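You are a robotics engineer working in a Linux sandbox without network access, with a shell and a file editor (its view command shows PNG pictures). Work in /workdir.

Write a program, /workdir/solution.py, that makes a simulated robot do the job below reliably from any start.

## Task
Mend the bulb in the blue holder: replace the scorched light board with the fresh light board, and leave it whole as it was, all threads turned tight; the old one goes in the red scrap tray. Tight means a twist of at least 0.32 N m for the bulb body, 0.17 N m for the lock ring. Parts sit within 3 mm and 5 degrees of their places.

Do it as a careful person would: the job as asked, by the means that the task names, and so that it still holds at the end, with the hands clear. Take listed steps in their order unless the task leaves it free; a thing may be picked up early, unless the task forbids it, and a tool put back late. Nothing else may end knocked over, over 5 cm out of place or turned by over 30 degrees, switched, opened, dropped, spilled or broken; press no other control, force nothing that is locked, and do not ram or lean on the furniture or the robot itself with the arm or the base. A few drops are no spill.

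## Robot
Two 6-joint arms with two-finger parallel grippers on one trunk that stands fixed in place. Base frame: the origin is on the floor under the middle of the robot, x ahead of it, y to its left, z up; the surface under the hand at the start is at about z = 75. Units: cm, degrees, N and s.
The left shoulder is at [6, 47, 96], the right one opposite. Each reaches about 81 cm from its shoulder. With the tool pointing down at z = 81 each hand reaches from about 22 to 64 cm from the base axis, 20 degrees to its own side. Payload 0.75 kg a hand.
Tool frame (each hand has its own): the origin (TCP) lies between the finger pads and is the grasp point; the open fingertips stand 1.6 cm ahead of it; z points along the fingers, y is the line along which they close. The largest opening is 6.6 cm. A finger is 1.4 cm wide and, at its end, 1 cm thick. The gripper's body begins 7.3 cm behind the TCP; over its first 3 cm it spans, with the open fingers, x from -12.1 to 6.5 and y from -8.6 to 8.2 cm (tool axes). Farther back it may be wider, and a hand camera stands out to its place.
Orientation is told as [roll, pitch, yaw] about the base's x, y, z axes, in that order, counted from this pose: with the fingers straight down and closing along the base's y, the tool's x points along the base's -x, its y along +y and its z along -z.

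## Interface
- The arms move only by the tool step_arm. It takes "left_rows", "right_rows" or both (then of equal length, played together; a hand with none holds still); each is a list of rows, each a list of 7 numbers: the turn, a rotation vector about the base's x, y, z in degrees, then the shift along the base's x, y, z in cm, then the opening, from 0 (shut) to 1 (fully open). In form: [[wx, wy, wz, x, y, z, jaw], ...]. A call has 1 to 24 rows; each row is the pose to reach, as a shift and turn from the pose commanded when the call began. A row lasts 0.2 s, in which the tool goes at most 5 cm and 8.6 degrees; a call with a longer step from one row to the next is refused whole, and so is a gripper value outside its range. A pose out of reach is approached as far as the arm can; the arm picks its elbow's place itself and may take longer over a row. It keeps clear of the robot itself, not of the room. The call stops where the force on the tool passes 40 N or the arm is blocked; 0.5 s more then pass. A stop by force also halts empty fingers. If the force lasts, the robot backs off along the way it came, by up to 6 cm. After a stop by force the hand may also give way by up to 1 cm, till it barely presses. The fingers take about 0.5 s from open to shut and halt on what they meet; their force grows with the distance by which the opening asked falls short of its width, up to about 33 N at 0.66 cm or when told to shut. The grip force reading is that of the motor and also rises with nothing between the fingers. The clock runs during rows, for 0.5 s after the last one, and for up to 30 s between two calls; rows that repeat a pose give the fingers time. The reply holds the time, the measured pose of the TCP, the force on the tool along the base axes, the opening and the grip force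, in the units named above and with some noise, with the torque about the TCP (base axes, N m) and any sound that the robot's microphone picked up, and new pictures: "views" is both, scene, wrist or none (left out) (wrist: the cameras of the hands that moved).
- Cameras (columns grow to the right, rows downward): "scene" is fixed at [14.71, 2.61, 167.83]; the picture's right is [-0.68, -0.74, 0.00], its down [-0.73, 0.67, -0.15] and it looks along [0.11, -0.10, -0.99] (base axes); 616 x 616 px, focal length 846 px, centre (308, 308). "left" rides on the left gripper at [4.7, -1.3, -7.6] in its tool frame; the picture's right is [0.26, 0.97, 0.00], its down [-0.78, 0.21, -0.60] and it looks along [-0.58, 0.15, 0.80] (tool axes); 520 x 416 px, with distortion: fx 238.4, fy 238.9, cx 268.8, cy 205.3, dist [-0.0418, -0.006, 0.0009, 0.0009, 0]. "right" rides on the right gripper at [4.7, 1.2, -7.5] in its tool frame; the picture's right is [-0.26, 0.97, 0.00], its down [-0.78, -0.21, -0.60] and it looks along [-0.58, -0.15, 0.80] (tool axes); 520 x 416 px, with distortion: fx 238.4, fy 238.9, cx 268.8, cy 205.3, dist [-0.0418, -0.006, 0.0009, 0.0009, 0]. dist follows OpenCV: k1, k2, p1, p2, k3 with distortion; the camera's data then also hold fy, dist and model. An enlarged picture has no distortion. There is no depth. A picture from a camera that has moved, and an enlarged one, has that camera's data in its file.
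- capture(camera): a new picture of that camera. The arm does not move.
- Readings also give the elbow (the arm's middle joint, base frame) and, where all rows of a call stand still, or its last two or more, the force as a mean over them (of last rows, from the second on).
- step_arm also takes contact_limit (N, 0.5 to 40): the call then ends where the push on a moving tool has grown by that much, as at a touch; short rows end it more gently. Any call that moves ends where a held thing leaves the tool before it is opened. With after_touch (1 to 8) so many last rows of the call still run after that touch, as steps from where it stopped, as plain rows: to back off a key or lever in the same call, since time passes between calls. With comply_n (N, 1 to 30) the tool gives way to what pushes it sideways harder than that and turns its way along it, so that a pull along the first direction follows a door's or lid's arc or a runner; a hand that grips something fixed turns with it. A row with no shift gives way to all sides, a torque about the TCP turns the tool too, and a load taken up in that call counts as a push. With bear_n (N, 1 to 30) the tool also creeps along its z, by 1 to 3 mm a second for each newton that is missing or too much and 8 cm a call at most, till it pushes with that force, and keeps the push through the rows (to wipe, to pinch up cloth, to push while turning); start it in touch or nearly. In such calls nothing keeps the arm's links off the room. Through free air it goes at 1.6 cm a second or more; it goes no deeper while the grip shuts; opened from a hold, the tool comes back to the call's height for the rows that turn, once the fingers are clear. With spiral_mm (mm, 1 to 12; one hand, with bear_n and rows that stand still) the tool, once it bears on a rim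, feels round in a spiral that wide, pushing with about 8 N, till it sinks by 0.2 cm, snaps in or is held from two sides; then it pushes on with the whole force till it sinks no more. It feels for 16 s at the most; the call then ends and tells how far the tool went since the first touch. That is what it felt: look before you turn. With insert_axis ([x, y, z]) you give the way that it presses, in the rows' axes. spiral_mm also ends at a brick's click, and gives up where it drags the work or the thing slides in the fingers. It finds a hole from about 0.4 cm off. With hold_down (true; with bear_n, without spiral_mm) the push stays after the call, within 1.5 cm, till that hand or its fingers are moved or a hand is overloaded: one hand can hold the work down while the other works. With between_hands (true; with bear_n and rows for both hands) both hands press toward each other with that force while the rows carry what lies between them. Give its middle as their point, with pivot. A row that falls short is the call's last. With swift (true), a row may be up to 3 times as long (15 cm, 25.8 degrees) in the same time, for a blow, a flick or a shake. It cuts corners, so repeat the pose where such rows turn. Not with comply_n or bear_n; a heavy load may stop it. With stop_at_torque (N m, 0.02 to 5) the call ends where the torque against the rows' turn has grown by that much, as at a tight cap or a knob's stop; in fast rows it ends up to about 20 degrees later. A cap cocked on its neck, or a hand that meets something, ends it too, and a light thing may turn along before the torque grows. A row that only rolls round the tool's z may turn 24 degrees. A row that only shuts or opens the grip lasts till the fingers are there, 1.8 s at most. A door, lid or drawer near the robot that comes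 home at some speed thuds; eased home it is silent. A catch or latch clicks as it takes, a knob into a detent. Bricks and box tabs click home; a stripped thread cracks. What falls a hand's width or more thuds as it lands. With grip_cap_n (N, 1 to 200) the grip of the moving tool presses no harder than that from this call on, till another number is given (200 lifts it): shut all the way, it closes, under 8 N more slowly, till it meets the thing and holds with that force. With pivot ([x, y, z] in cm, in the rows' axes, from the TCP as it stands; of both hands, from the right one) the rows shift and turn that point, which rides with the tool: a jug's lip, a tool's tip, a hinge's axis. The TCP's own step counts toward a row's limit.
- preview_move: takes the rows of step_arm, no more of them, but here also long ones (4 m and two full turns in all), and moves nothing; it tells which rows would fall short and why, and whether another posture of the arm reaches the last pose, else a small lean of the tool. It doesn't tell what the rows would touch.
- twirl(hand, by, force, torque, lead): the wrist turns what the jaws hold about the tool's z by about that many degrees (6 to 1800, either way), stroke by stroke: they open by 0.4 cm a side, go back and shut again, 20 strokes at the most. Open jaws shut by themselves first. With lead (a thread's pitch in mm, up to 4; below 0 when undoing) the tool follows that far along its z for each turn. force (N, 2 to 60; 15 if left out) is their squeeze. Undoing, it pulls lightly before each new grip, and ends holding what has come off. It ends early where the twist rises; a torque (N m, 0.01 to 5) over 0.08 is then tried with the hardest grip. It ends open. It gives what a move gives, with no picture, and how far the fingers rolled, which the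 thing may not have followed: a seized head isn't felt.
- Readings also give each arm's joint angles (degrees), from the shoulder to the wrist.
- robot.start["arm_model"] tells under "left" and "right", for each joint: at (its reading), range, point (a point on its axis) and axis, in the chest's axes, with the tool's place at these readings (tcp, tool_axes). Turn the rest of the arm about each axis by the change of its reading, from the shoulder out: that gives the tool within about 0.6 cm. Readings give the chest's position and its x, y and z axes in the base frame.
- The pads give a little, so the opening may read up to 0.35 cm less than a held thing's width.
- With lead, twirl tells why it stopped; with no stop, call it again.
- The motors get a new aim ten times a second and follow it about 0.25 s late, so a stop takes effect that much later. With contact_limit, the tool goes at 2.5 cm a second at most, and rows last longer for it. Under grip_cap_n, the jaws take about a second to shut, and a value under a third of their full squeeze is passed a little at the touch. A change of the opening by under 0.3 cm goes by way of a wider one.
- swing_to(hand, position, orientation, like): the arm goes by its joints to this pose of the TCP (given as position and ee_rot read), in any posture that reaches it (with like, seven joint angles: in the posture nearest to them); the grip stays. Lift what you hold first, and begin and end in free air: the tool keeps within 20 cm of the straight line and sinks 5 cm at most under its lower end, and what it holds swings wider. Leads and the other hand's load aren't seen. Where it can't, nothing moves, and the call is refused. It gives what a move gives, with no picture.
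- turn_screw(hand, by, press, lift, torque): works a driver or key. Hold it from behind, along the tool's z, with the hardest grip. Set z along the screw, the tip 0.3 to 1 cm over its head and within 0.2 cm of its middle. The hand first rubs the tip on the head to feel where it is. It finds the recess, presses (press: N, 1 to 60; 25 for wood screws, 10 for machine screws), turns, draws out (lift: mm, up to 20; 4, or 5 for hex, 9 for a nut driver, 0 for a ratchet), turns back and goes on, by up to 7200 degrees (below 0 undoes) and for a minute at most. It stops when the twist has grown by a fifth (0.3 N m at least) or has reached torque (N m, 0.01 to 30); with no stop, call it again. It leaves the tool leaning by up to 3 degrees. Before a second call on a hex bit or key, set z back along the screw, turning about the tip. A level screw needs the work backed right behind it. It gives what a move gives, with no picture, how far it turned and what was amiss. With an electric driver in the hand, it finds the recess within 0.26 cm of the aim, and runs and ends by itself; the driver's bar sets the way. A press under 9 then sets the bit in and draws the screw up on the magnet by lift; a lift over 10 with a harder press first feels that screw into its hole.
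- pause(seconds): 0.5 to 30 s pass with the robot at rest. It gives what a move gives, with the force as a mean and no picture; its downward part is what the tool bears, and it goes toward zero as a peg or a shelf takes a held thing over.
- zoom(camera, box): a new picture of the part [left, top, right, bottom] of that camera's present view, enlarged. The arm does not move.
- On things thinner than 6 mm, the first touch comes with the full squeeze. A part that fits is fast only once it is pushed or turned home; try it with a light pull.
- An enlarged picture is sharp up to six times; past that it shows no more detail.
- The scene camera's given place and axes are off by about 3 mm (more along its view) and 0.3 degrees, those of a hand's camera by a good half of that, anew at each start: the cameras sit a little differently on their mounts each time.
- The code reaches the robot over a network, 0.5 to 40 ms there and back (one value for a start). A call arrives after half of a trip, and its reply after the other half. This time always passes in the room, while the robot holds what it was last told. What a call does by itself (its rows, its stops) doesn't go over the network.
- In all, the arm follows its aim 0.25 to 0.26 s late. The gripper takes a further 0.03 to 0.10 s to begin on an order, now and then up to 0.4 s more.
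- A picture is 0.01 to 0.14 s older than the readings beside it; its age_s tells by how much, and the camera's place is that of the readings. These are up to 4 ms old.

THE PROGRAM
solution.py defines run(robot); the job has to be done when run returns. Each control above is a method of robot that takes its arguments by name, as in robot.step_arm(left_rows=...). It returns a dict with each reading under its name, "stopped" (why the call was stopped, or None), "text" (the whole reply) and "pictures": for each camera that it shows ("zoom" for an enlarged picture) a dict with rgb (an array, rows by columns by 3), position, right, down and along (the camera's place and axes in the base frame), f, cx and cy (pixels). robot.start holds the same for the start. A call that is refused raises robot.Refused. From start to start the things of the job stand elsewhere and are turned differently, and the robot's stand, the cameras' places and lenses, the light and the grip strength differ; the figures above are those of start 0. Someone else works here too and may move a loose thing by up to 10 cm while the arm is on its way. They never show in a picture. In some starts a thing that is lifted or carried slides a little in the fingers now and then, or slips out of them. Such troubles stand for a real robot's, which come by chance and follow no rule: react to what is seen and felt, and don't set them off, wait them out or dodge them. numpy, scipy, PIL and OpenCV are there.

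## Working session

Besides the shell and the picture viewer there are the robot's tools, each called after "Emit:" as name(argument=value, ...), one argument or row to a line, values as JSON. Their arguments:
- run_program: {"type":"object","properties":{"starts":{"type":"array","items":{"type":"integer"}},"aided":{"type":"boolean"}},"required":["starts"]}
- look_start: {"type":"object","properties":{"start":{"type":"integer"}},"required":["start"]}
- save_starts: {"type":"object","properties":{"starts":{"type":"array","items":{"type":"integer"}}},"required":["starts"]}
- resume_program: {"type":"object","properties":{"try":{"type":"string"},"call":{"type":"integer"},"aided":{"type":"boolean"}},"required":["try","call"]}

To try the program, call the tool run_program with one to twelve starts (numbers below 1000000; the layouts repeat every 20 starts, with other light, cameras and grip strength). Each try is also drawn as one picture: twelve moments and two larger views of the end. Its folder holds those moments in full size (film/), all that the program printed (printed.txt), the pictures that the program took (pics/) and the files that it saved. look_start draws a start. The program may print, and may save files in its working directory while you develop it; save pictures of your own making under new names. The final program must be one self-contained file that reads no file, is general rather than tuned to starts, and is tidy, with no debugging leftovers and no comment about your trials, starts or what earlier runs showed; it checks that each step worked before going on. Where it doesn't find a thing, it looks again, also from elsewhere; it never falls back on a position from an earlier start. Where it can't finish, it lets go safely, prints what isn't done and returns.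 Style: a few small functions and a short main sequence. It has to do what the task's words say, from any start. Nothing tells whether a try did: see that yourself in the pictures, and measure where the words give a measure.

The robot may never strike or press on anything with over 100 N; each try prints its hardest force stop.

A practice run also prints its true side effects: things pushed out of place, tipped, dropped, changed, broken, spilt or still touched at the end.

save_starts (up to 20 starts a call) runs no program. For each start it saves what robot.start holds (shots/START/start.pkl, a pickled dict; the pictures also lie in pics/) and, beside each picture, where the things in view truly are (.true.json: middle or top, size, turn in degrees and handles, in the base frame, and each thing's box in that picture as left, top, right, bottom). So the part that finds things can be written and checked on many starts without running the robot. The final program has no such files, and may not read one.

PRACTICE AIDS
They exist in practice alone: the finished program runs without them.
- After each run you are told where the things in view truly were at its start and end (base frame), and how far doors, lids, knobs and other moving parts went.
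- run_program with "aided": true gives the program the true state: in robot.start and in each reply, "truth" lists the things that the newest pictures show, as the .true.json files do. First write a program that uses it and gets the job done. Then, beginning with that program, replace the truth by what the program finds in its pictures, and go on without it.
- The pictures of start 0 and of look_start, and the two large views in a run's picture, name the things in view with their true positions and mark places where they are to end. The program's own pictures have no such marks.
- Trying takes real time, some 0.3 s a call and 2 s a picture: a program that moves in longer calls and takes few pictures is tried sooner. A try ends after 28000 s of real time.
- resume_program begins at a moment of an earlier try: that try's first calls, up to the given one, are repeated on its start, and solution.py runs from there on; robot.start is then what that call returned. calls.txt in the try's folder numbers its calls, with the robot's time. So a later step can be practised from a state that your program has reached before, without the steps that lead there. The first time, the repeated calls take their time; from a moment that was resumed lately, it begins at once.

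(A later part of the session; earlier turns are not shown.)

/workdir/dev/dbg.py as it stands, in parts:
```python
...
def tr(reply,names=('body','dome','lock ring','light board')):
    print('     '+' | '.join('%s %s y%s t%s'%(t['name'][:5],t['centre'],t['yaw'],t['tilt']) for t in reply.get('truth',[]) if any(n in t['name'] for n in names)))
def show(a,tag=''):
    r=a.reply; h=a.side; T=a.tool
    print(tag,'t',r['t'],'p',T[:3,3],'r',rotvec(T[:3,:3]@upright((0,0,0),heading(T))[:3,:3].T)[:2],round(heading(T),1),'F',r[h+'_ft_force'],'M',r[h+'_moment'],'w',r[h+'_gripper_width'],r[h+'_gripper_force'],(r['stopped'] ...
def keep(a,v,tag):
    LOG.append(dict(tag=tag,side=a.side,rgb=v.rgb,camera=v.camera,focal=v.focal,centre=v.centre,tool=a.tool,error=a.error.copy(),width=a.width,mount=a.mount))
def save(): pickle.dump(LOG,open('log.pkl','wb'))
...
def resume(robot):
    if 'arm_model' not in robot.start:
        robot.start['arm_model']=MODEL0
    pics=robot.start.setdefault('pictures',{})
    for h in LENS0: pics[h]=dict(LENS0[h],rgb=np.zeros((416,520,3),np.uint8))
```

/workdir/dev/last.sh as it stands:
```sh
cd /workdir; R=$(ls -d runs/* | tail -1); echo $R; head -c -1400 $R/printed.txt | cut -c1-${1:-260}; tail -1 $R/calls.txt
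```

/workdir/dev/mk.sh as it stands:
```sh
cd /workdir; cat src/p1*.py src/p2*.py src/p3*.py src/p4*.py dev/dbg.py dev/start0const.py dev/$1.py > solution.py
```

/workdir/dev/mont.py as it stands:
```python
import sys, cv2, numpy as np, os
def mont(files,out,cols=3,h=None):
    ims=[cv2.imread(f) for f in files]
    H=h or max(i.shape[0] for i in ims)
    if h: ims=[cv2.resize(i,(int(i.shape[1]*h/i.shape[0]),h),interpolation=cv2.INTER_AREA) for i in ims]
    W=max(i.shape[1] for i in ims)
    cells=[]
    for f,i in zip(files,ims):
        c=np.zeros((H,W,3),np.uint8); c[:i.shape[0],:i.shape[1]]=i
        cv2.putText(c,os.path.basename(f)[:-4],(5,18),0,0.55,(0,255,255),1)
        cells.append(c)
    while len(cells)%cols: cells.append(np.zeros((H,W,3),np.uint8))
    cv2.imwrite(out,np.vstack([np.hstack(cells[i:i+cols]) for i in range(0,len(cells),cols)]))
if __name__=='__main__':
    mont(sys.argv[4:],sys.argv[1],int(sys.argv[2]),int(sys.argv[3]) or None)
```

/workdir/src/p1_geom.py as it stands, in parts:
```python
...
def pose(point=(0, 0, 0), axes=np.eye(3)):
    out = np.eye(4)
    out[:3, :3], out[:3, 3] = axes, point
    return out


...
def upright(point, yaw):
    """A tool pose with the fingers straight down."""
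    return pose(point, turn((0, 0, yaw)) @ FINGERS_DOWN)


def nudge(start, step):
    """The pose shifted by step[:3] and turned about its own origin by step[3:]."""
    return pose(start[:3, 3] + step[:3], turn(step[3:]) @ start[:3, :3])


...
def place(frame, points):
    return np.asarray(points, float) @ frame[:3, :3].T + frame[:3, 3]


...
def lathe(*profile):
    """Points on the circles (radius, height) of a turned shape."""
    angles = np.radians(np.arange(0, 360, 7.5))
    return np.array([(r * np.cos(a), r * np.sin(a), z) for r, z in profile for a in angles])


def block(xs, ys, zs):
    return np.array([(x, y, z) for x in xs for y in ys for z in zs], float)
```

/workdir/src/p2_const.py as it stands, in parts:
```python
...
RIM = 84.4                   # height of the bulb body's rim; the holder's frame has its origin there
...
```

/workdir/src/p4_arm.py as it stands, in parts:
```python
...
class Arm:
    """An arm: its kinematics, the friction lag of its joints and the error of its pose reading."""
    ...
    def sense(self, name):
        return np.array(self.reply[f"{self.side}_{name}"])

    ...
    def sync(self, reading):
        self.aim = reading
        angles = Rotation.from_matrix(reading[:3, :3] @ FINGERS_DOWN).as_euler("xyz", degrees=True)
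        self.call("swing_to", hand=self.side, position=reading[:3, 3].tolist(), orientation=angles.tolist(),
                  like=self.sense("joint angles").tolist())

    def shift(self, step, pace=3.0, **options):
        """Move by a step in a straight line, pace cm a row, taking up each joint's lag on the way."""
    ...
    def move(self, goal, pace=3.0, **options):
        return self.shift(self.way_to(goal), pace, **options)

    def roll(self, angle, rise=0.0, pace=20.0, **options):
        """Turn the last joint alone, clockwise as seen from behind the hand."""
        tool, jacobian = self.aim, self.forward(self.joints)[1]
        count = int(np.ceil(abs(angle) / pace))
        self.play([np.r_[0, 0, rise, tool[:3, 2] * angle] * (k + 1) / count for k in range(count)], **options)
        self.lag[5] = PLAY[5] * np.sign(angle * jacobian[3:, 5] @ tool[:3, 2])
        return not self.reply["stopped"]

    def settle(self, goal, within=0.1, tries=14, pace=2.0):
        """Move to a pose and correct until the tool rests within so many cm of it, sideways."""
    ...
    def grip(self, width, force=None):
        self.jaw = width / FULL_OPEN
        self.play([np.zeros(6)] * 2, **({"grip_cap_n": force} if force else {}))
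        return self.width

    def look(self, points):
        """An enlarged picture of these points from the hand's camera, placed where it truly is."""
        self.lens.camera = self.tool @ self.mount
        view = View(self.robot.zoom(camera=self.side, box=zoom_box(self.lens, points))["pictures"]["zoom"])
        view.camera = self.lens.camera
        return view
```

Emit:
resume_program(
  try="010_start0",
  call=76,
  aided=true,
)

```text
start 0: the program ran to its end; ended at 118 s after 51 calls; force stops 0; side effects: mend ring is still touched; picture: runs/011_start0/film.png
truly, at the start (base frame, cm): bulb body middle [36.0, -4.5, 80.8], turned -90.0 degrees; fresh light board middle [33.1, -18.3, 76.1], turned 46.0 degrees; milky dome middle [36.0, -4.5, 86.6], turned -90.0 degrees; red scrap tray top [39.3, 11.3, 75.4], turned -108.0 degrees; red scrap tray middle [39.3, 11.3, 76.1], turned -108.0 degrees; spring stand iron plug middle [53.7, -14.0, 80.1], turned 90.0 degrees; iron strip switch middle [53.6, -2.5, 78.1], turned to -12.0 degrees (shut -12.0, open 12.0); short stand iron plug middle [53.7, -8.0, 80.1], turned 90.0 degrees; empty bulb housing middle [60.1, 22.8, 76.9], turned 71.0 degrees; worn green sponge middle [66.8, 3.8, 78.0]; spring stand iron cord middle [67.1, -4.8, 78.0]; teal sponge middle [69.7, 11.4, 78.3]; short stand iron cord middle [68.1, -6.3, 77.1]; bottle cap middle [76.6, 10.8, 91.3], turned -90.0 degrees; spare led board middle [72.0, -0.1, 79.3], turned -93.0 degrees; flux brush middle [69.1, -8.9, 77.0], turned -85.0 degrees
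truly, at the end (base frame, cm): bulb body middle [36.0, -4.5, 80.8], turned -90.0 degrees; fresh light board middle [33.1, -18.3, 76.1], turned 46.0 degrees; lock ring middle [36.3, -4.4, 86.3], turned -44.0 degrees; milky dome middle [26.9, -12.1, 77.1], turned -88.0 degrees; scorched light board middle [36.0, -4.5, 85.0], turned -90.0 degrees; red scrap tray top [39.3, 11.3, 75.4], turned -108.0 degrees; red scrap tray middle [39.3, 11.3, 76.1], turned -108.0 degrees; short stand iron plug middle [53.7, -8.0, 80.1], turned 90.0 degrees; iron strip switch middle [53.6, -2.5, 78.1], turned to -12.0 degrees (shut -12.0, open 12.0); spring stand iron plug middle [53.7, -14.0, 80.1], turned 90.0 degrees; worn green sponge middle [66.8, 3.8, 78.0]; spring stand iron cord middle [67.1, -4.8, 78.0]; short stand iron cord middle [68.1, -6.3, 77.1]; flux brush middle [69.1, -8.9, 77.0], turned -85.0 degrees; spare led board middle [72.0, -0.1, 79.3], turned -93.0 degrees; spare bulb diffuser middle [74.5, -8.0, 78.3], turned -90.0 degrees
truly, parts that move: iron strip switch turns from -12 (shut) to 12 (open) degrees: -12 at the start, -12 to -12 on the way, -12 at the end
ull t 87.9 p [35.84 -4.5  86.53] r [-0.18  0.08] -55.0 F [-3.7, -3.1, -12.4] M [0.29, 0.0, -0.09] w 5.09 21.8  
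     lock  [36.0, -4.5, 85.0] y-73.0 t0
turn t 89.9 p [35.87 -4.48 86.52] r [-0.26  0.12] -0.5 F [-5.3, -5.7, 7.7] M [0.16, -0.14, -0.07] w 5.09 21.9  
  pull t 90.8 p [35.82 -4.52 86.69] r [-0.7   0.44] -0.1 F [-6.3, -5.2, -13.5] M [0.21, -0.01, -0.07] w 5.09 22.3  
     lock  [36.0, -4.5, 85.0] y-18.0 t0
turn t 92.9 p [35.87 -4.48 86.65] r [-0.67  0.25] 54.6 F [-5.1, -6.4, 9.6] M [0.07, -0.17, -0.07] w 5.07 22.1  
  pull t 93.8 p [35.84 -4.51 86.69] r [-0.91  0.52] 55.2 F [-2.1, -0.7, -9.5] M [-0.04, 0.23, -0.06] w 5.07 22.1  
     lock  [36.0, -4.5, 85.1] y37.0 t0
turn t 95.8 p [35.93 -4.55 86.55] r [-0.83  0.59] 109.7 F [-1.3, -1.5, 10.7] M [-0.14, 0.24, -0.06] w 5.06 21.9  
  pull t 96.7 p [35.89 -4.59 86.59] r [-0.96  0.57] 110.0 F [-4.4, -5.5, -13.3] M [0.25, -0.03, -0.13] w 5.06 21.6  
     lock  [36.0, -4.5, 85.1] y94.0 t0
turn t 98.7 p [35.98 -4.5  86.5 ] r [-0.7   0.29] 165.0 F [0.1, 1.2, 12.1] M [-0.2, 0.05, 0.0] w 5.06 20.9  
  pull t 99.7 p [35.94 -4.55 86.65] r [-0.94  0.56] 165.0 F [-3.3, -3.3, -13.7] M [0.24, 0.0, -0.07] w 5.06 20.8  
     lock  [36.0, -4.5, 85.1] y151.0 t0
turn t 101.7 p [35.94 -4.45 86.62] r [-0.77  0.26] -140.1 F [2.5, 2.7, 11.4] M [-0.36, -0.05, 0.01] w 5.05 20.9  
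  pull t 102.6 p [35.9  -4.48 86.66] r [-0.98  0.49] -139.9 F [-5.0, -4.5, -15.6] M [0.28, -0.08, -0.12] w 5.07 20.5  
     lock  [36.0, -4.5, 85.1] y-153.0 t0
at t 110.1 p [36.04 -4.44 86.62] r [ 0.34 -0.05] -110.3 F [6.9, 8.5, -0.9] M [-0.1, 0.16, -0.01] w 6.26 0.0  
   lag [-0.11 -2.04 -0.26 -0.4   0.12 -0.14] est [-0.19 -0.72  0.42 -0.27 -0.2   0.06] q [ 51.85  38.07  69.4    6.82  72.93 162.3 ]
turn t 112.5 p [35.85 -4.47 86.65] r [ 0.12 -0.14] -55.5 F [-0.1, 1.1, -0.6] M [0.09, 0.06, -0.05] w 5.08 21.8  
  pull t 113.4 p [35.86 -4.51 86.9 ] r [-0.03  0.04] -55.2 F [0.6, 0.5, -12.7] M [-0.04, 0.26, -0.07] w 5.08 22.8  
     lock  [36.0, -4.5, 85.2] y-98.0 t0
turn t 115.5 p [35.91 -4.47 86.86] r [ 0.05 -0.19] -0.5 F [-4.9, -6.5, 7.3] M [0.21, -0.09, -0.05] w 5.08 22.1  
  pull t 116.4 p [36.15 -4.32 87.44] r [ 0.2  -0.36] -0.0 F [2.9, 4.4, -1.4] M [-0.09, 0.18, -0.02] w 5.08 23.1  
     lock  [36.3, -4.3, 85.7] y-43.0 t0
  pull t 117.9 p [36.16 -4.42 88.  ] r [ 0.1  -0.26] -0.0 F [0.9, 1.6, -4.1] M [0.18, -0.1, -0.06] w 5.08 22.7  
     bulb  [36.0, -4.5, 80.8] y-90.0 t0 | lock  [36.3, -4.4, 86.3] y-44.0 t0 | scorc [36.0, -4.5, 85.0] y-90.0 t0
```

```bash
cd /workdir && sh dev/last.sh 220
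```

```text
runs/011_start0
sync t 72.3 p [35.92 -4.78 88.57] r [-1.25  1.15] -140.2 F [5.2, 6.6, 0.9] M [-0.11, 0.15, 0.02] w 6.55 0.1  
   lag [ 0.19 -1.46 -0.26 -0.18  0.02  0.22] est [ 0.13 -0.72 -0.42 -0.18  0.2   0.22] q [  51.7    37.66   66.3     6.7    78.44 -167.51]
   lag [-0.24 -2.03 -0.86  0.01  0.1   0.04] est [-0.21 -0.72 -0.89  0.02  0.24  0.03] q [  51.98   36.16   66.27    6.31   78.39 -167.08]
yaw -140 [ 0.08  0.74 -0.28 -3.22 -5.7   2.01] [0.93 1.   0.99] [36.04 -5.06 90.38] [  51.98   36.16   66.27    6.31   78.39 -167.08]
yaw 165 [ 0.21  0.65 -0.3  -3.15 -5.82  2.27] [0.99 1.   0.98] [36.21 -5.08 90.54] [  51.82   36.09   66.1     6.3    78.42 -112.42]
yaw 110 [ 0.22  0.44 -0.27 -3.27 -5.75  2.15] [0.97 1.   0.99] [36.22 -5.05 90.61] [ 51.86  36.07  65.98   6.21  78.49 -57.31]
yaw 55 [ 0.05  0.36 -0.28 -3.2  -5.85  2.15] [0.96 1.   0.99] [36.24 -5.03 90.67] [51.81 36.   66.    6.37 78.41 -2.41]
yaw 0 [-0.13  0.45 -0.3  -3.37 -5.77  2.02] [0.9  1.   0.99] [36.21 -5.07 90.72] [51.8  35.95 66.    6.4  78.54 52.8 ]
yaw -55 [-0.16  0.62 -0.29 -3.39 -5.67  1.92] [0.98 1.   0.99] [36.27 -4.96 90.75] [ 51.83  35.91  66.     6.38  78.2  107.78]
at t 84.5 p [36.01 -4.49 86.36] r [-0.29  0.19] -109.7 F [5.5, 7.8, -0.2] M [-0.09, 0.14, 0.0] w 6.55 0.2  
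   lag [-0.11 -1.98  0.15 -0.25 -0.4   0.08] est [-0.17 -0.93  0.63 -0.21 -0.45  0.07] q [ 51.89  38.58  68.98   6.67  73.5  161.77]
turn t 87.0 p [35.87 -4.45 86.38] r [-0.09 -0.02] -55.4 F [1.1, 4.4, -0.8] M [-0.03, 0.2, -0.04] w 5.09 22.3  
  pull t 87.9 p [35.84 -4.5  86.53] r [-0.18  0.08] -55.0 F [-3.7, -3.1, -12.4] M [0.29, 0.0, -0.09] w 5.09 21.8  
     lock  [36.0, -4.5, 85.0] y-73.0 t0
turn t 89.9 p [35.87 -4.48 86.52] r [-0.26  0.12] -0.5 F [-5.3, -5.7, 7.7] M [0.16, -0.14, -0.07] w 5.09 21.9  
  pull t 90.8 p [35.82 -4.52 86.69] r [-0.7   0.44] -0.1 F [-6.3, -5.2, -13.5] M [0.21, -0.01, -0.07] w 5.09 22.3  
     lock  [36.0, -4.5, 85.0] y-18.0 t0
turn t 92.9 p [35.87 -4.48 86.65] r [-0.67  0.25] 54.6 F [-5.1, -6.4, 9.6] M [0.07, -0.17, -0.07] w 5.07 22.1  
  pull t 93.8 p [35.84 -4.51 86.69] r [-0.91  0.52] 55.2 F [-2.1, -0.7, -9.5] M [-0.04, 0.23, -0.06] w 5.07 22.1  
     lock  [36.0, -4.5, 85.1] y37.0 t0
turn t 95.8 p [35.93 -4.55 86.55] r [-0.83  0.59] 109.7 F [-1.3, -1.5, 10.7] M [-0.14, 0.24, -0.06] w 5.06 21.9  
  pull t 96.7 p [35.89 -4.59 86.59] r [-0.96  0.57] 110.0 F [-4.4, -5.5, -13.3] M [0.25, -0.03, -0.13] w 5.06 21.6  
     lock  [36.0, -4.5, 85.1] y94.0 t0
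turn t 98.7 p [35.98 -4.5  86.5 ] r [-0.7   0.29] 165.0 F [0.1, 1.2, 12.1] M [-0.2, 0.05, 0.0] w 5.06 20.9  
  pull t 99.7 p [35.94 -4.55 86.65]
127 117.9 s zoom
```

```bash
cd /workdir && cat >> dev/dbg.py <<'E'
def rsync(A,up=1.0):
    A.jaw=A.width/6.6 if A.sense('gripper_force')<3 else 0
    A.sync(nudge(A.reading,np.array([0,0,up,0,0,0])))
def hpts(H): return place(H,block((-5.5,5.5),(-5.5,5.5),(-8,))).tolist()+place(H,lathe((3.7,0),(3.7,3))).tolist()
E
cat > dev/e10.py <<'E'
def run(robot):
    resume(robot)
    A=Arm(robot,'right'); H=pose((36,-4.5,RIM)); at=lambda z,yaw=0:upright((36,-4.5,z),yaw)
    A.error=np.array([0.03,0.55,-0.47,-3.3,-5.75,2.1])
    def side(): tr(robot.zoom(camera='left',box=[170,140,310,252]),['lock','scorch','body'])
    rsync(A,3); show(A,'sync')
    keep(A,A.look(place(A.tool,lathe((4,-1),(4,3)))),'ring held')
    A.move(upright((26.5,-21,92),0)); A.move(upright((26.5,-21,80),0)); keep(A,A.look(place(A.tool,lathe((4,-1),(4,3)))),'ring held')
    A.move(upright((26.5,-21,78.2),0)); A.move(upright((26.5,-21,76),0),.3,contact_limit=6); show(A,'down'); tr(A.reply,['lock'])
    A.grip(6.6); A.move(upright((26.5,-21,82),0)); keep(A,A.look(place(pose((26.5,-21,75)),lathe((4.5,0),(4.5,2)))),'ring parked'); tr(A.reply,['lock'])
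    A.move(upright((26.5,-21,92),0)); A.move(at(92)); A.settle(at(91),.1); keep(A,A.look(hpts(H)),'bare 91'); keep(A,A.look(place(H,lathe((3.7,0),(3.7,2)))),'bare 91 z'); side()
    A.grip(2.5)
    A.settle(at(88.5),.1); keep(A,A.look(place(H,lathe((3.7,0),(3.7,2)))),'bare 88.5 z')
    A.settle(at(86.2),.1,pace=1); keep(A,A.look(place(H,lathe((3.7,0),(3.7,2)))),'bare 86.2 z'); side(); show(A,'at')
    A.grip(0,20); show(A,'grip'); side()
    for i in range(8):
        A.shift(np.array([0,0,.15,0,0,0])); show(A,'pull'); tr(A.reply,['scorch'])
    A.move(at(89)); side(); keep(A,A.look(place(A.tool,lathe((4,-1),(4,3)))),'board held')
    save()
E
sh dev/mk.sh e10
```

```text
(no output)
```

Emit:
resume_program(
  try="011_start0",
  call=127,
  aided=true,
)

```text
start 0: the program ran to its end; ended at 152 s after 48 calls; force stops 0; side effects: mend old is still touched; picture: runs/012_start0/film.png
truly, at the start (base frame, cm): bulb body middle [36.0, -4.5, 80.8], turned -90.0 degrees; fresh light board middle [33.1, -18.3, 76.1], turned 46.0 degrees; milky dome middle [36.0, -4.5, 86.6], turned -90.0 degrees; red scrap tray top [39.3, 11.3, 75.4], turned -108.0 degrees; red scrap tray middle [39.3, 11.3, 76.1], turned -108.0 degrees; spring stand iron plug middle [53.7, -14.0, 80.1], turned 90.0 degrees; iron strip switch middle [53.6, -2.5, 78.1], turned to -12.0 degrees (shut -12.0, open 12.0); short stand iron plug middle [53.7, -8.0, 80.1], turned 90.0 degrees; empty bulb housing middle [60.1, 22.8, 76.9], turned 71.0 degrees; worn green sponge middle [66.8, 3.8, 78.0]; spring stand iron cord middle [67.1, -4.8, 78.0]; teal sponge middle [69.7, 11.4, 78.3]; short stand iron cord middle [68.1, -6.3, 77.1]; bottle cap middle [76.6, 10.8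, 91.3], turned -90.0 degrees; spare led board middle [72.0, -0.1, 79.3], turned -93.0 degrees; flux brush middle [69.1, -8.9, 77.0], turned -85.0 degrees
truly, at the end (base frame, cm): bulb body middle [36.0, -4.5, 80.8], turned -90.0 degrees; fresh light board middle [33.1, -18.3, 76.1], turned 46.0 degrees; lock ring middle [26.2, -21.4, 75.7], turned -41.0 degrees; milky dome middle [26.9, -12.1, 77.1], turned -88.0 degrees; scorched light board middle [36.1, -4.5, 87.9], turned -91.0 degrees; red scrap tray top [39.3, 11.3, 75.4], turned -108.0 degrees; red scrap tray middle [39.3, 11.3, 76.1], turned -108.0 degrees; short stand iron plug middle [53.7, -8.0, 80.1], turned 90.0 degrees; iron strip switch middle [53.6, -2.5, 78.1], turned to -12.0 degrees (shut -12.0, open 12.0); spring stand iron plug middle [53.7, -14.0, 80.1], turned 90.0 degrees; empty bulb housing middle [60.1, 22.8, 76.9], turned 71.0 degrees; worn green sponge middle [66.8, 3.8, 78.0]; spring stand iron cord middle [67.1, -4.8, 78.0]; short stand iron cord middle [68.1, -6.3, 77.1]; flux brush middle [69.1, -8.9, 77.0], turned -85.0 degrees; desoldering pump middle [65.6, 32.5, 76.3], turned -173.0 degrees
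truly, parts that move: iron strip switch turns from -12 (shut) to 12 (open) degrees: -12 at the start, -12 to -12 on the way, -12 at the end
sync t 118.7 p [36.04 -4.68 89.14] r [-1.4   0.69] -0.1 F [-1.0, -0.9, -2.0] M [0.15, -0.05, 0.02] w 5.12 22.4  
down t 124.8 p [ 26.46 -21.12  77.14] r [-0.17  0.37] -0.4 F [0.3, -0.1, 1.0] M [0.2, -0.18, -0.03] w 5.12 22.8 stopped in row 6 (right hand): the force on the tool changed by as much as was asked; the  
     lock  [26.3, -21.4, 75.7] y-41.0 t0
     lock  [26.2, -21.4, 75.7] y-41.0 t0
     bulb  [36.0, -4.5, 80.8] y-90.0 t0 | lock  [26.2, -21.4, 75.7] y-41.0 t0 | scorc [36.0, -4.5, 85.0] y-90.0 t0
     bulb  [36.0, -4.5, 80.8] y-90.0 t0 | lock  [26.2, -21.4, 75.7] y-41.0 t0 | scorc [36.0, -4.5, 85.0] y-90.0 t0
at t 144.1 p [35.98 -4.49 86.32] r [-0.11  0.1 ] 0.0 F [-4.3, -5.5, -0.5] M [0.19, -0.06, -0.05] w 2.52 0.1  
grip t 145.6 p [36.03 -4.41 86.31] r [-0.21  0.1 ] 0.0 F [0.9, 3.0, 3.7] M [-0.16, 0.18, 0.0] w 1.11 15.8  
     bulb  [36.0, -4.5, 80.8] y-90.0 t0 | lock  [26.2, -21.4, 75.7] y-41.0 t0 | scorc [36.0, -4.5, 85.0] y-90.0 t0
pull t 146.4 p [36.05 -4.4  86.43] r [-0.11  0.2 ] 0.0 F [0.7, 0.5, -2.7] M [0.06, -0.18, -0.01] w 1.11 15.1  {'heard': 'pop'}
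     scorc [36.0, -4.5, 85.1] y-90.0 t0
pull t 147.1 p [36.06 -4.39 86.57] r [-0.11  0.3 ] 0.0 F [-0.2, -0.3, -2.2] M [0.13, -0.13, -0.01] w 1.11 15.2  
     scorc [36.0, -4.5, 85.3] y-90.0 t0
pull t 147.8 p [36.1  -4.37 86.78] r [-0.12  0.2 ] 0.1 F [-0.4, 0.0, -3.6] M [0.18, -0.06, -0.04] w 1.1 19.8  
     scorc [36.1, -4.4, 85.5] y-90.0 t0
pull t 148.5 p [36.08 -4.41 86.81] r [-0.32  0.3 ] 0.1 F [1.0, 1.0, -4.2] M [0.19, -0.07, -0.01] w 1.1 19.5  
     scorc [36.1, -4.5, 85.6] y-90.0 t0
pull t 149.2 p [36.1  -4.38 86.97] r [-0.23  0.31] 0.2 F [1.3, -0.5, -4.3] M [0.2, -0.07, -0.05] w 1.1 18.8  
     scorc [36.1, -4.4, 85.7] y-90.0 t0
pull t 150.1 p [36.14 -4.32 87.17] r [-0.23  0.31] 0.2 F [1.0, 0.4, -3.9] M [0.17, -0.06, -0.03] w 1.1 19.9  
     scorc [36.1, -4.4, 85.9] y-90.0 t0
pull t 150.8 p [36.14 -4.33 87.2 ] r [-0.23  0.31] 0.2 F [2.2, 1.7, -3.9] M [0.18, -0.06, -0.03] w 1.1 19.1  
     scorc [36.1, -4.4, 85.9] y-90.0 t0
pull t 151.5 p [36.12 -4.38 87.29] r [-0.32  0.4 ] 0.1 F [0.7, 2.1, -4.1] M [0.16, -0.03, -0.05] w 1.1 19.7  
     scorc [36.1, -4.4, 86.0] y-90.0 t0
     bulb  [36.0, -4.5, 80.8] y-90.0 t0 | lock  [26.2, -21.4, 75.7] y-41.0 t0 | scorc [36.1, -4.5, 87.9] y-91.0 t1
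```

```bash
cd /workdir && sh dev/last.sh 220; R=$(ls -d runs/* | tail -1); python3 dev/mont.py dev/m.png 4 330 $R/pics/*zoom*.png; ls $R/pics | grep png | tr '\n' ' '
```

```text
runs/012_start0
sync t 118.7 p [36.04 -4.68 89.14] r [-1.4   0.69] -0.1 F [-1.0, -0.9, -2.0] M [0.15, -0.05, 0.02] w 5.12 22.4  
down t 124.8 p [ 26.46 -21.12  77.14] r [-0.17  0.37] -0.4 F [0.3, -0.1, 1.0] M [0.2, -0.18, -0.03] w 5.12 22.8 stopped in row 6 (right hand): the force on the tool changed by as much as was asked; the  
     lock  [26.3, -21.4, 75.7] y-41.0 t0
     lock  [26.2, -21.4, 75.7] y-41.0 t0
     bulb  [36.0, -4.5, 80.8] y-90.0 t0 | lock  [26.2, -21.4, 75.7] y-41.0 t0 | scorc [36.0, -4.5, 85.0] y-90.0 t0
     bulb  [36.0, -4.5, 80.8] y-90.0 t0 | lock  [26.2, -21.4, 75.7] y-41.0 t0 | scorc [36.0, -4.5, 85.0] y-90.0 t0
at t 144.1 p [35.98 -4.49 86.32] r [-0.11  0.1 ] 0.0 F [-4.3, -5.5, -0.5] M [0.19, -0.06, -0.05] w 2.52 0.1  
grip t 145.6 p [36.03 -4.41 86.31] r [-0.21  0.1 ] 0.0 F [0.9, 3.0, 3.7] M [-0.16, 0.18, 0.0] w 1.11 15.8  
     bulb  [36.0, -4.5, 80.8] y-90.0 t0 | lock  [26
175 152.2 s zoom
152_zoom.png 154_zoom.png 158_zoom.png 163_zoom.png 171_zoom.png 172_zoom.png 173_zoom.png 182_zoom.png 189_zoom.png 190_zoom.png 193_zoom.png 203_zoom.png 204_zoom.png 
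```

View /workdir/dev/m.png

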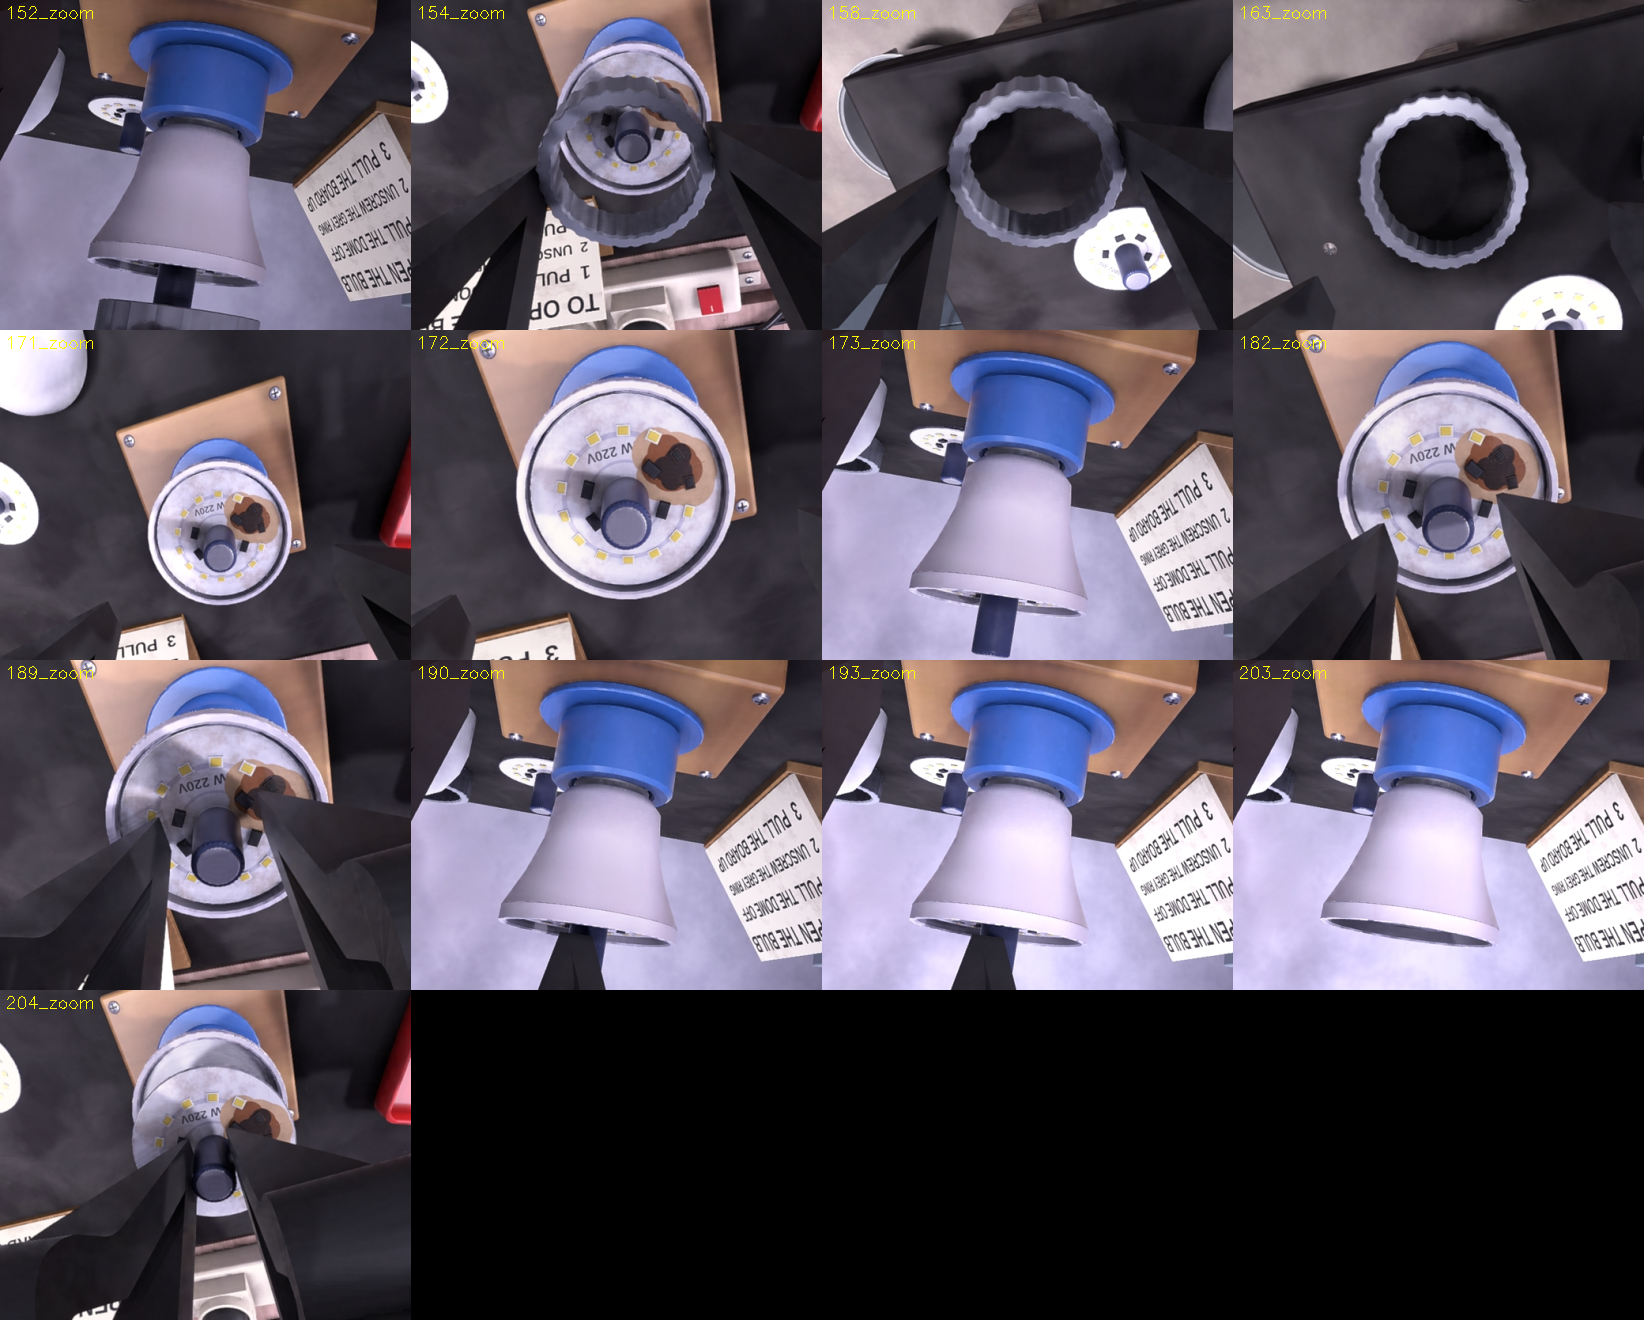

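```bash
cd /workdir && cat > dev/e11.py <<'E'
def run(robot):
    resume(robot)
    A=Arm(robot,'right'); H=pose((36,-4.5,RIM)); at=lambda z,yaw=0,dx=0,dy=0:upright((36+dx,-4.5+dy,z),yaw)
    A.error=np.array([0.03,0.55,-0.47,-3.3,-5.75,2.1])
    rsync(A,3); A.settle(at(92),.2)
    A.settle(at(92,0,0,5),.2); keep(A,A.look(place(H,lathe((3.7,0),(3.7,2)))),'empty')
    A.settle(at(92,0,5,0),.2); keep(A,A.look(place(H,lathe((3.7,0),(3.7,2)))),'empty');keep(A,A.look(place(A.tool,lathe((3.5,0),(3.5,2.5)))),'held')
    for dx,dy in [(0,0),(0,.2),(.2,0),(0,-.3),(-.3,0),(0,0)]:
        A.settle(at(87.1,0,dx,dy),.06,pace=1); print('--- offset',dx,dy); show(A,'at'); tr(A.reply,['scorch'])
        for d in (.5,.3,.2):
            A.shift(np.array([0,0,-d,0,0,0]),.15); show(A,'   down'); tr(A.reply,['scorch'])
        A.shift(np.array([0,0,1.,0,0,0]),.3); show(A,'   up')
    save()
E
sh dev/mk.sh e11
```

```text
(no output)
```

Emit:
resume_program(
  try="012_start0",
  call=175,
  aided=true,
)

```text
start 0: the program ran to its end; ended at 205 s after 58 calls; force stops 0; side effects: mend old is still touched; picture: runs/013_start0/film.png
truly, at the start (base frame, cm): bulb body middle [36.0, -4.5, 80.8], turned -90.0 degrees; fresh light board middle [33.1, -18.3, 76.1], turned 46.0 degrees; milky dome middle [36.0, -4.5, 86.6], turned -90.0 degrees; red scrap tray top [39.3, 11.3, 75.4], turned -108.0 degrees; red scrap tray middle [39.3, 11.3, 76.1], turned -108.0 degrees; spring stand iron plug middle [53.7, -14.0, 80.1], turned 90.0 degrees; iron strip switch middle [53.6, -2.5, 78.1], turned to -12.0 degrees (shut -12.0, open 12.0); short stand iron plug middle [53.7, -8.0, 80.1], turned 90.0 degrees; empty bulb housing middle [60.1, 22.8, 76.9],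 turned 71.0 degrees; worn green sponge middle [66.8, 3.8, 78.0]; spring stand iron cord middle [67.1, -4.8, 78.0]; teal sponge middle [69.7, 11.4, 78.3]; short stand iron cord middle [68.1, -6.3, 77.1]; bottle cap middle [76.6, 10.8, 91.3], turned -90.0 degrees; spare led board middle [72.0, -0.1, 79.3], turned -93.0 degrees; flux brush middle [69.1, -8.9, 77.0], turned -85.0 degrees
truly, at the end (base frame, cm): bulb body middle [36.0, -4.5, 80.8], turned -90.0 degrees; fresh light board middle [33.1, -18.3, 76.1], turned 46.0 degrees; lock ring middle [26.2, -21.4, 75.7], turned -41.0 degrees; milky dome middle [26.9, -12.1, 77.1], turned -88.0 degrees; scorched light board middle [36.1, -4.6, 85.9], turned -90.0 degrees; red scrap tray top [39.3, 11.3, 75.4], turned -108.0 degrees; red scrap tray middle [39.3, 11.3, 76.1], turned -108.0 degrees; short stand iron plug middle [53.7, -8.0, 80.1], turned 90.0 degrees; iron strip switch middle [53.6, -2.5, 78.1], turned to -12.0 degrees (shut -12.0, open 12.0); spring stand iron plug middle [53.7, -14.0, 80.1], turned 90.0 degrees; empty bulb housing middle [60.1, 22.8, 76.9], turned 71.0 degrees; worn green sponge middle [66.8, 3.8, 78.0]; spring stand iron cord middle [67.1, -4.8, 78.0]; short stand iron cord middle [68.1, -6.3, 77.1]; flux brush middle [69.1, -8.9, 77.0], turned -85.0 degrees; desoldering pump middle [65.6, 32.5, 76.3], turned -173.0 degrees
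truly, parts that move: iron strip switch turns from -12 (shut) to 12 (open) degrees: -12 at the start, -12 to -12 on the way, -12 at the end
y-90.0 t0
   down t 184.0 p [36.05 -4.44 86.22] r [0.08 0.  ] 0.1 F [0.2, -0.1, 7.4] M [-0.15, 0.1, 0.02] w 1.15 19.2  
     scorc [36.0, -4.5, 85.0] y-90.0 t0
   up t 185.4 p [36.22 -4.48 86.88] r [-0.22  0.1 ] 0.1 F [0.5, 0.4, -3.3] M [0.18, -0.05, -0.05] w 1.11 19.6  {'heard': 'pop'}
--- offset 0 -0.3
at t 186.1 p [35.99 -4.79 87.05] r [-0.2  -0.01] -0.1 F [6.4, 7.9, -2.1] M [-0.05, 0.18, -0.01] w 1.11 19.3  
     scorc [36.0, -4.9, 85.9] y-91.0 t0
   down t 187.4 p [36.01 -4.8  86.82] r [ 0.01 -0.21] -0.1 F [0.7, 0.7, 2.8] M [-0.13, 0.14, -0.01] w 1.11 19.4  
     scorc [36.0, -4.9, 85.6] y-91.0 t0
   down t 188.3 p [36.03 -4.78 86.69] r [ 0.11 -0.31] -0.1 F [1.0, 0.4, 6.3] M [-0.24, 0.16, 0.05] w 1.14 19.4  
     scorc [36.0, -4.8, 85.5] y-91.0 t0
   down t 189.3 p [36.06 -4.74 86.61] r [ 0.21 -0.41] -0.1 F [1.7, 3.0, 11.2] M [-0.4, 0.1, 0.06] w 1.15 20.3  
     scorc [36.0, -4.8, 85.5] y-91.0 t1
   up t 190.6 p [36.21 -4.66 87.68] r [ 0.5  -0.41] -0.0 F [1.3, 1.7, -4.3] M [0.11, -0.12, -0.03] w 1.14 20.1  
--- offset -0.3 0
at t 193.5 p [35.72 -4.49 87.04] r [-0.09 -0.01] -0.2 F [0.2, 0.9, 1.8] M [0.12, -0.08, -0.02] w 1.14 19.6  
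     scorc [35.7, -4.5, 85.9] y-91.0 t0
   down t 194.8 p [35.67 -4.58 86.69] r [-0.29  0.09] -0.2 F [1.1, 2.3, 7.2] M [-0.16, 0.18, 0.02] w 1.14 19.7  
     scorc [35.6, -4.7, 85.5] y-91.0 t1
   down t 195.7 p [35.78 -4.53 86.58] r [ 0.01 -0.11] -0.2 F [2.0, 2.2, 8.5] M [-0.32, 0.13, 0.02] w 1.14 19.3  
     scorc [35.7, -4.6, 85.4] y-90.0 t3
   down t 196.6 p [35.85 -4.52 86.49] r [ 0.21 -0.32] -0.1 F [2.6, 3.4, 8.4] M [-0.23, 0.16, 0.03] w 1.14 20.0  
     scorc [35.8, -4.6, 85.4] y-90.0 t4
   up t 198.0 p [35.81 -4.59 87.21] r [ 0.1  -0.01] -0.1 F [1.0, 2.0, -4.2] M [0.15, -0.17, -0.01] w 1.14 19.1  
--- offset 0 0
at t 200.1 p [35.98 -4.51 87.16] r [0.01 0.08] -0.2 F [-4.6, -6.4, 0.7] M [0.01, 0.06, -0.04] w 1.14 19.3  
     scorc [35.9, -4.6, 86.0] y-90.0 t5
   down t 201.4 p [35.97 -4.53 86.62] r [-0.19  0.19] -0.2 F [0.2, 1.0, 2.6] M [-0.15, 0.13, 0.0] w 1.14 19.5  
     scorc [35.9, -4.6, 85.5] y-90.0 t5
   down t 202.4 p [36.04 -4.5  86.39] r [ 0.02 -0.02] -0.3 F [1.1, 0.7, 2.9] M [-0.18, 0.09, 0.01] w 1.14 19.5  
     scorc [36.0, -4.6, 85.3] y-90.0 t5
   down t 203.3 p [36.06 -4.52 86.31] r [ 0.12 -0.02] -0.3 F [1.3, 1.4, 6.0] M [-0.16, 0.01, 0.0] w 1.14 20.0  
     scorc [36.0, -4.6, 85.2] y-90.0 t4
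   up t 204.6 p [36.11 -4.54 87.02] r [-0.1  -0.01] -0.1 F [1.2, 2.9, -3.8] M [0.12, -0.07, -0.04] w 1.14 19.5
```

```bash
cd /workdir && sh dev/last.sh 220; R=$(ls -d runs/* | tail -1); python3 dev/mont.py dev/m.png 3 400 $(ls $R/pics/*zoom*.png | tail -3)
```

```text
runs/013_start0
--- offset 0 0
at t 165.4 p [35.95 -4.5  87.13] r [ 0.32 -0.02] -0.3 F [-3.8, -3.8, -0.8] M [0.09, -0.11, -0.02] w 1.15 19.8  
     scorc [35.9, -4.6, 85.9] y-90.0 t0
   down t 166.7 p [35.92 -4.57 86.58] r [ 0.43 -0.13] -0.4 F [-1.2, -3.2, 1.4] M [0.07, -0.03, -0.03] w 1.15 19.5  
     scorc [35.9, -4.6, 85.3] y-90.0 t1
   down t 167.7 p [35.92 -4.55 86.41] r [ 0.54 -0.14] -0.5 F [1.5, 2.4, 2.9] M [-0.16, 0.12, 0.01] w 1.15 20.2  
     scorc [35.9, -4.6, 85.1] y-90.0 t1
   down t 168.6 p [35.96 -4.51 86.36] r [ 0.64 -0.24] -0.4 F [2.2, 2.6, 2.0] M [-0.13, 0.2, 0.01] w 1.15 18.8  {'heard': 'snap'}
     scorc [35.9, -4.6, 85.1] y-90.0 t1
   up t 169.9 p [36.1  -4.49 87.72] r [ 0.84 -0.54] -0.4 F [1.2, 2.1, -3.5] M [0.18, -0.06, -0.04] w 1.15 19.6  {'heard': 'pop'}
--- offset 0 0.2
at t 172.0 p [36.01 -4.25 87.05] r [-0.11  0.1 ] 0.0 F [5.3, 6.3, -0.5] M [-0.02, 0.09, 0.03] w 1.15 19.7  
     scorc [36.0, -4.3, 85.8] y-90.0 t0
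   down t 173.4 p [36.   -4.46 86.32] r [-0.07 -0.03] -0.4 F [1.2, 1.0, 4.5] M [-0.14, 0.17, 0.0] w 1.15 19.5  {'heard': 'snap'}
     scorc [36.0, -4.5, 85.0] y-90.0 t0
   down t 174.3 p [36.02 -4.45 86.3 ] r [ 0.02 -0.12] -0.3 F [0.9, -0.2, 10.7] M [-0.24, 0.18, 0.04] w 1.15 19.8  
     scorc [36.0, -4.5, 85.0] y-90.0 t0
   down t 175.2 p [36.04 -4.43 86.23] r [ 0.12 -0.22] -0.2 F [2.3, 1.5, 13.6] M [-0.24, 0.12, 0.04] w 1.15 19.6  
     scorc [36.0, -4.5, 85.0] y-90.0 t0
   up t 176.6 p [36.14 -4.29 87.15] r [0.11 0.08] -0.2 F [0.7, 1.0, -4.9] M [0.06, -0.1, 0.02] w 1.15 19.3  {'heard': 'pop'}
--- offset 0.2 0
at t 180.9 p [36.21 -4.55 87.13] r [-0.01 -0.  ] 0.0 F [-4.1, -6.2, 0.1] M [-0.09, 0.2, -0.04] w 1.15 19.5  
     scorc [36.2, -4.6, 85.9] y-90.0 t0
   down t 182.2 p [36.2  -4.58 86.68] r [-0.01 -0.  ] 0.0 F [-1.3, 0.6, 4.5] M [-0.21, 0.05, 0.03] w 1.15 19.3  
     scorc [36.2, -4.6, 85.5] y-90.0 t0
   down t 183.1 p [36.1  -4.49 86.27] r [-0.02  0.  ] 0.1 F [0.3, 1.6, 4.7] M [-0.18, 0.11, 0.05] w 1.15 19.2  {'heard': 'snap'}
     scorc [36.1, -4.6, 85.1] y-90.0 t0
   down t 184.0 p [36.05 -4.44 86.22] r [0.08 0.  ] 0.1 F [0.2, -0.1, 7.4] M [-0.15, 0.1, 0.02] w 1.15 19.2  
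     scorc [36.0, -4.5, 85.0] y-90.0 t0
   up t 185.4 p [36.22 -4.48 86.88] r [-0.22  0.1 ] 0.1 F [0.5, 0.4, -3.3] M [0.18, -0.05, -0.05] w 1.11 19.6  {'heard': 'pop'}
--- offset 0 -0.3
at t 186.1 p [35.99 -4.79 87.05] r [-0.2  -0.01] -0.1 F [6.4, 7.9, -2.1] M [-0.05, 0.18, -0.01] w 1.11 19.3  
     scorc [36.0, -4.9, 85.9] y-91.0 t0
   down t 187.4 p [36.01 -4.8  86.82] r [ 0.01 -0.21] -0.1 F [0.7, 0.7, 2.8] M [-0.13, 0.14, -0.01] w 1.11 19.4  
     scorc [36.0, -4.9, 85.6] y-91.0 t0
   down t 188.3 p [36.03 -4.78 86.69] r [ 0.11 -0.31] -0.1 F [1.0, 0.4, 6.3] M [-0.24, 0.16, 0.05] w 1.14 19.4  
     scorc [36.0, -4.8, 85.5] y-91.0 t0
   down t 189.3 p [36.06 -4.74 86.61] r [ 0.21 -0.41] -0.1 F [1.7, 3.0, 11.2] M [-0.4, 0.1, 0.06] w 1.15 20.3  
     scorc [36.0, -4.8, 85.5] y-91.0 t1
   up t 190.6 p [36.21 -4.66 87.68] r [ 0.5  -0.41] -0.0 F [1.3, 1.7, -4.3] M [0.11, -0.12, -0.03] w 1.14 20.1  
--- offset -0.3 0
at t 193.5 p [35.72 -4.49 87.04] r [-0.09 -0.01] -0.2 
233 204.6 s step_arm
```

View /workdir/dev/m.png

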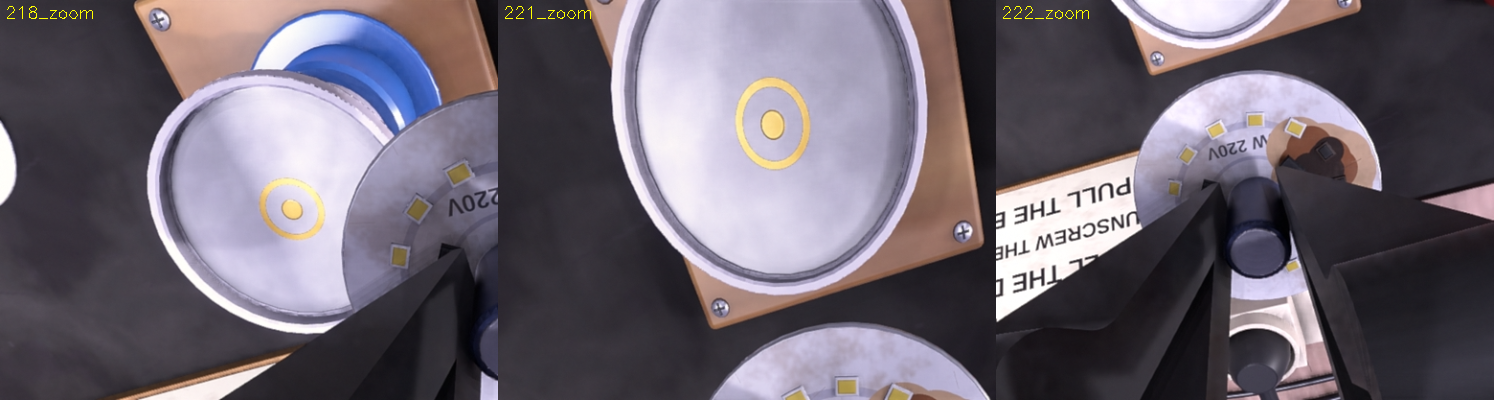

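```bash
cd /workdir && cat > dev/e12.py <<'E'
def run(robot):
    resume(robot)
    A=Arm(robot,'right'); H=pose((36,-4.5,RIM)); at=lambda z,yaw=0,dx=0,dy=0:upright((36+dx,-4.5+dy,z),yaw)
    E=np.array([0.03,0.55,-0.47,-3.3,-5.75,2.1]); A.error=E.copy()
    rsync(A,3); A.settle(at(87.1),.06,pace=1); A.shift(np.array([0,0,-1.1,0,0,0]),.15); show(A,'board in')
    A.grip(3); A.move(at(92)); A.grip(6.6); A.move(upright((26.2,-21.4,92),0)); A.error[:3]+=(-.2,-.25,0)
    A.settle(upright((26.2,-21.4,80),0),.15); A.settle(upright((26.2,-21.4,77.15),0),.15,pace=1); A.grip(0,20); show(A,'ring grip'); tr(A.reply,['lock'])
    A.move(upright((26.2,-21.4,92),0)); A.error=E.copy(); A.move(at(92,110)); A.move(at(91,215)); A.settle(at(89,215),.1); keep(A,A.look(hpts(H)),'ring over')
    A.settle(at(87.4,215),.06,pace=1); show(A,'over'); tr(A.reply,['lock']); keep(A,A.look(hpts(H)),'ring over')
    for d in (.4,.2,.2,.15):
        A.shift(np.array([0,0,-d,0,0,0]),.15); show(A,'   down'); tr(A.reply,['lock'])
    for d in [20,20,40,80,80,80]:
        A.roll(d,-.15*d/360); show(A,'turn'); tr(A.reply,['lock'])
    A.grip(6.2); A.roll(-320); A.settle(at(86.45,215),.08,pace=1); A.grip(0,25)
    for d in [160,160]:
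        A.roll(d,-.15*d/360); show(A,'turn'); tr(A.reply,['lock'])
    A.grip(6.2); A.roll(-320); A.settle(at(86.35,215),.08,pace=1); A.grip(0,200)
    print('calls now')
    for d in [20,20]+[8]*12:
        A.roll(d); show(A,'turn'); tr(A.reply,['lock','body'])
    save()
E
sh dev/mk.sh e12
```

```text
(no output)
```

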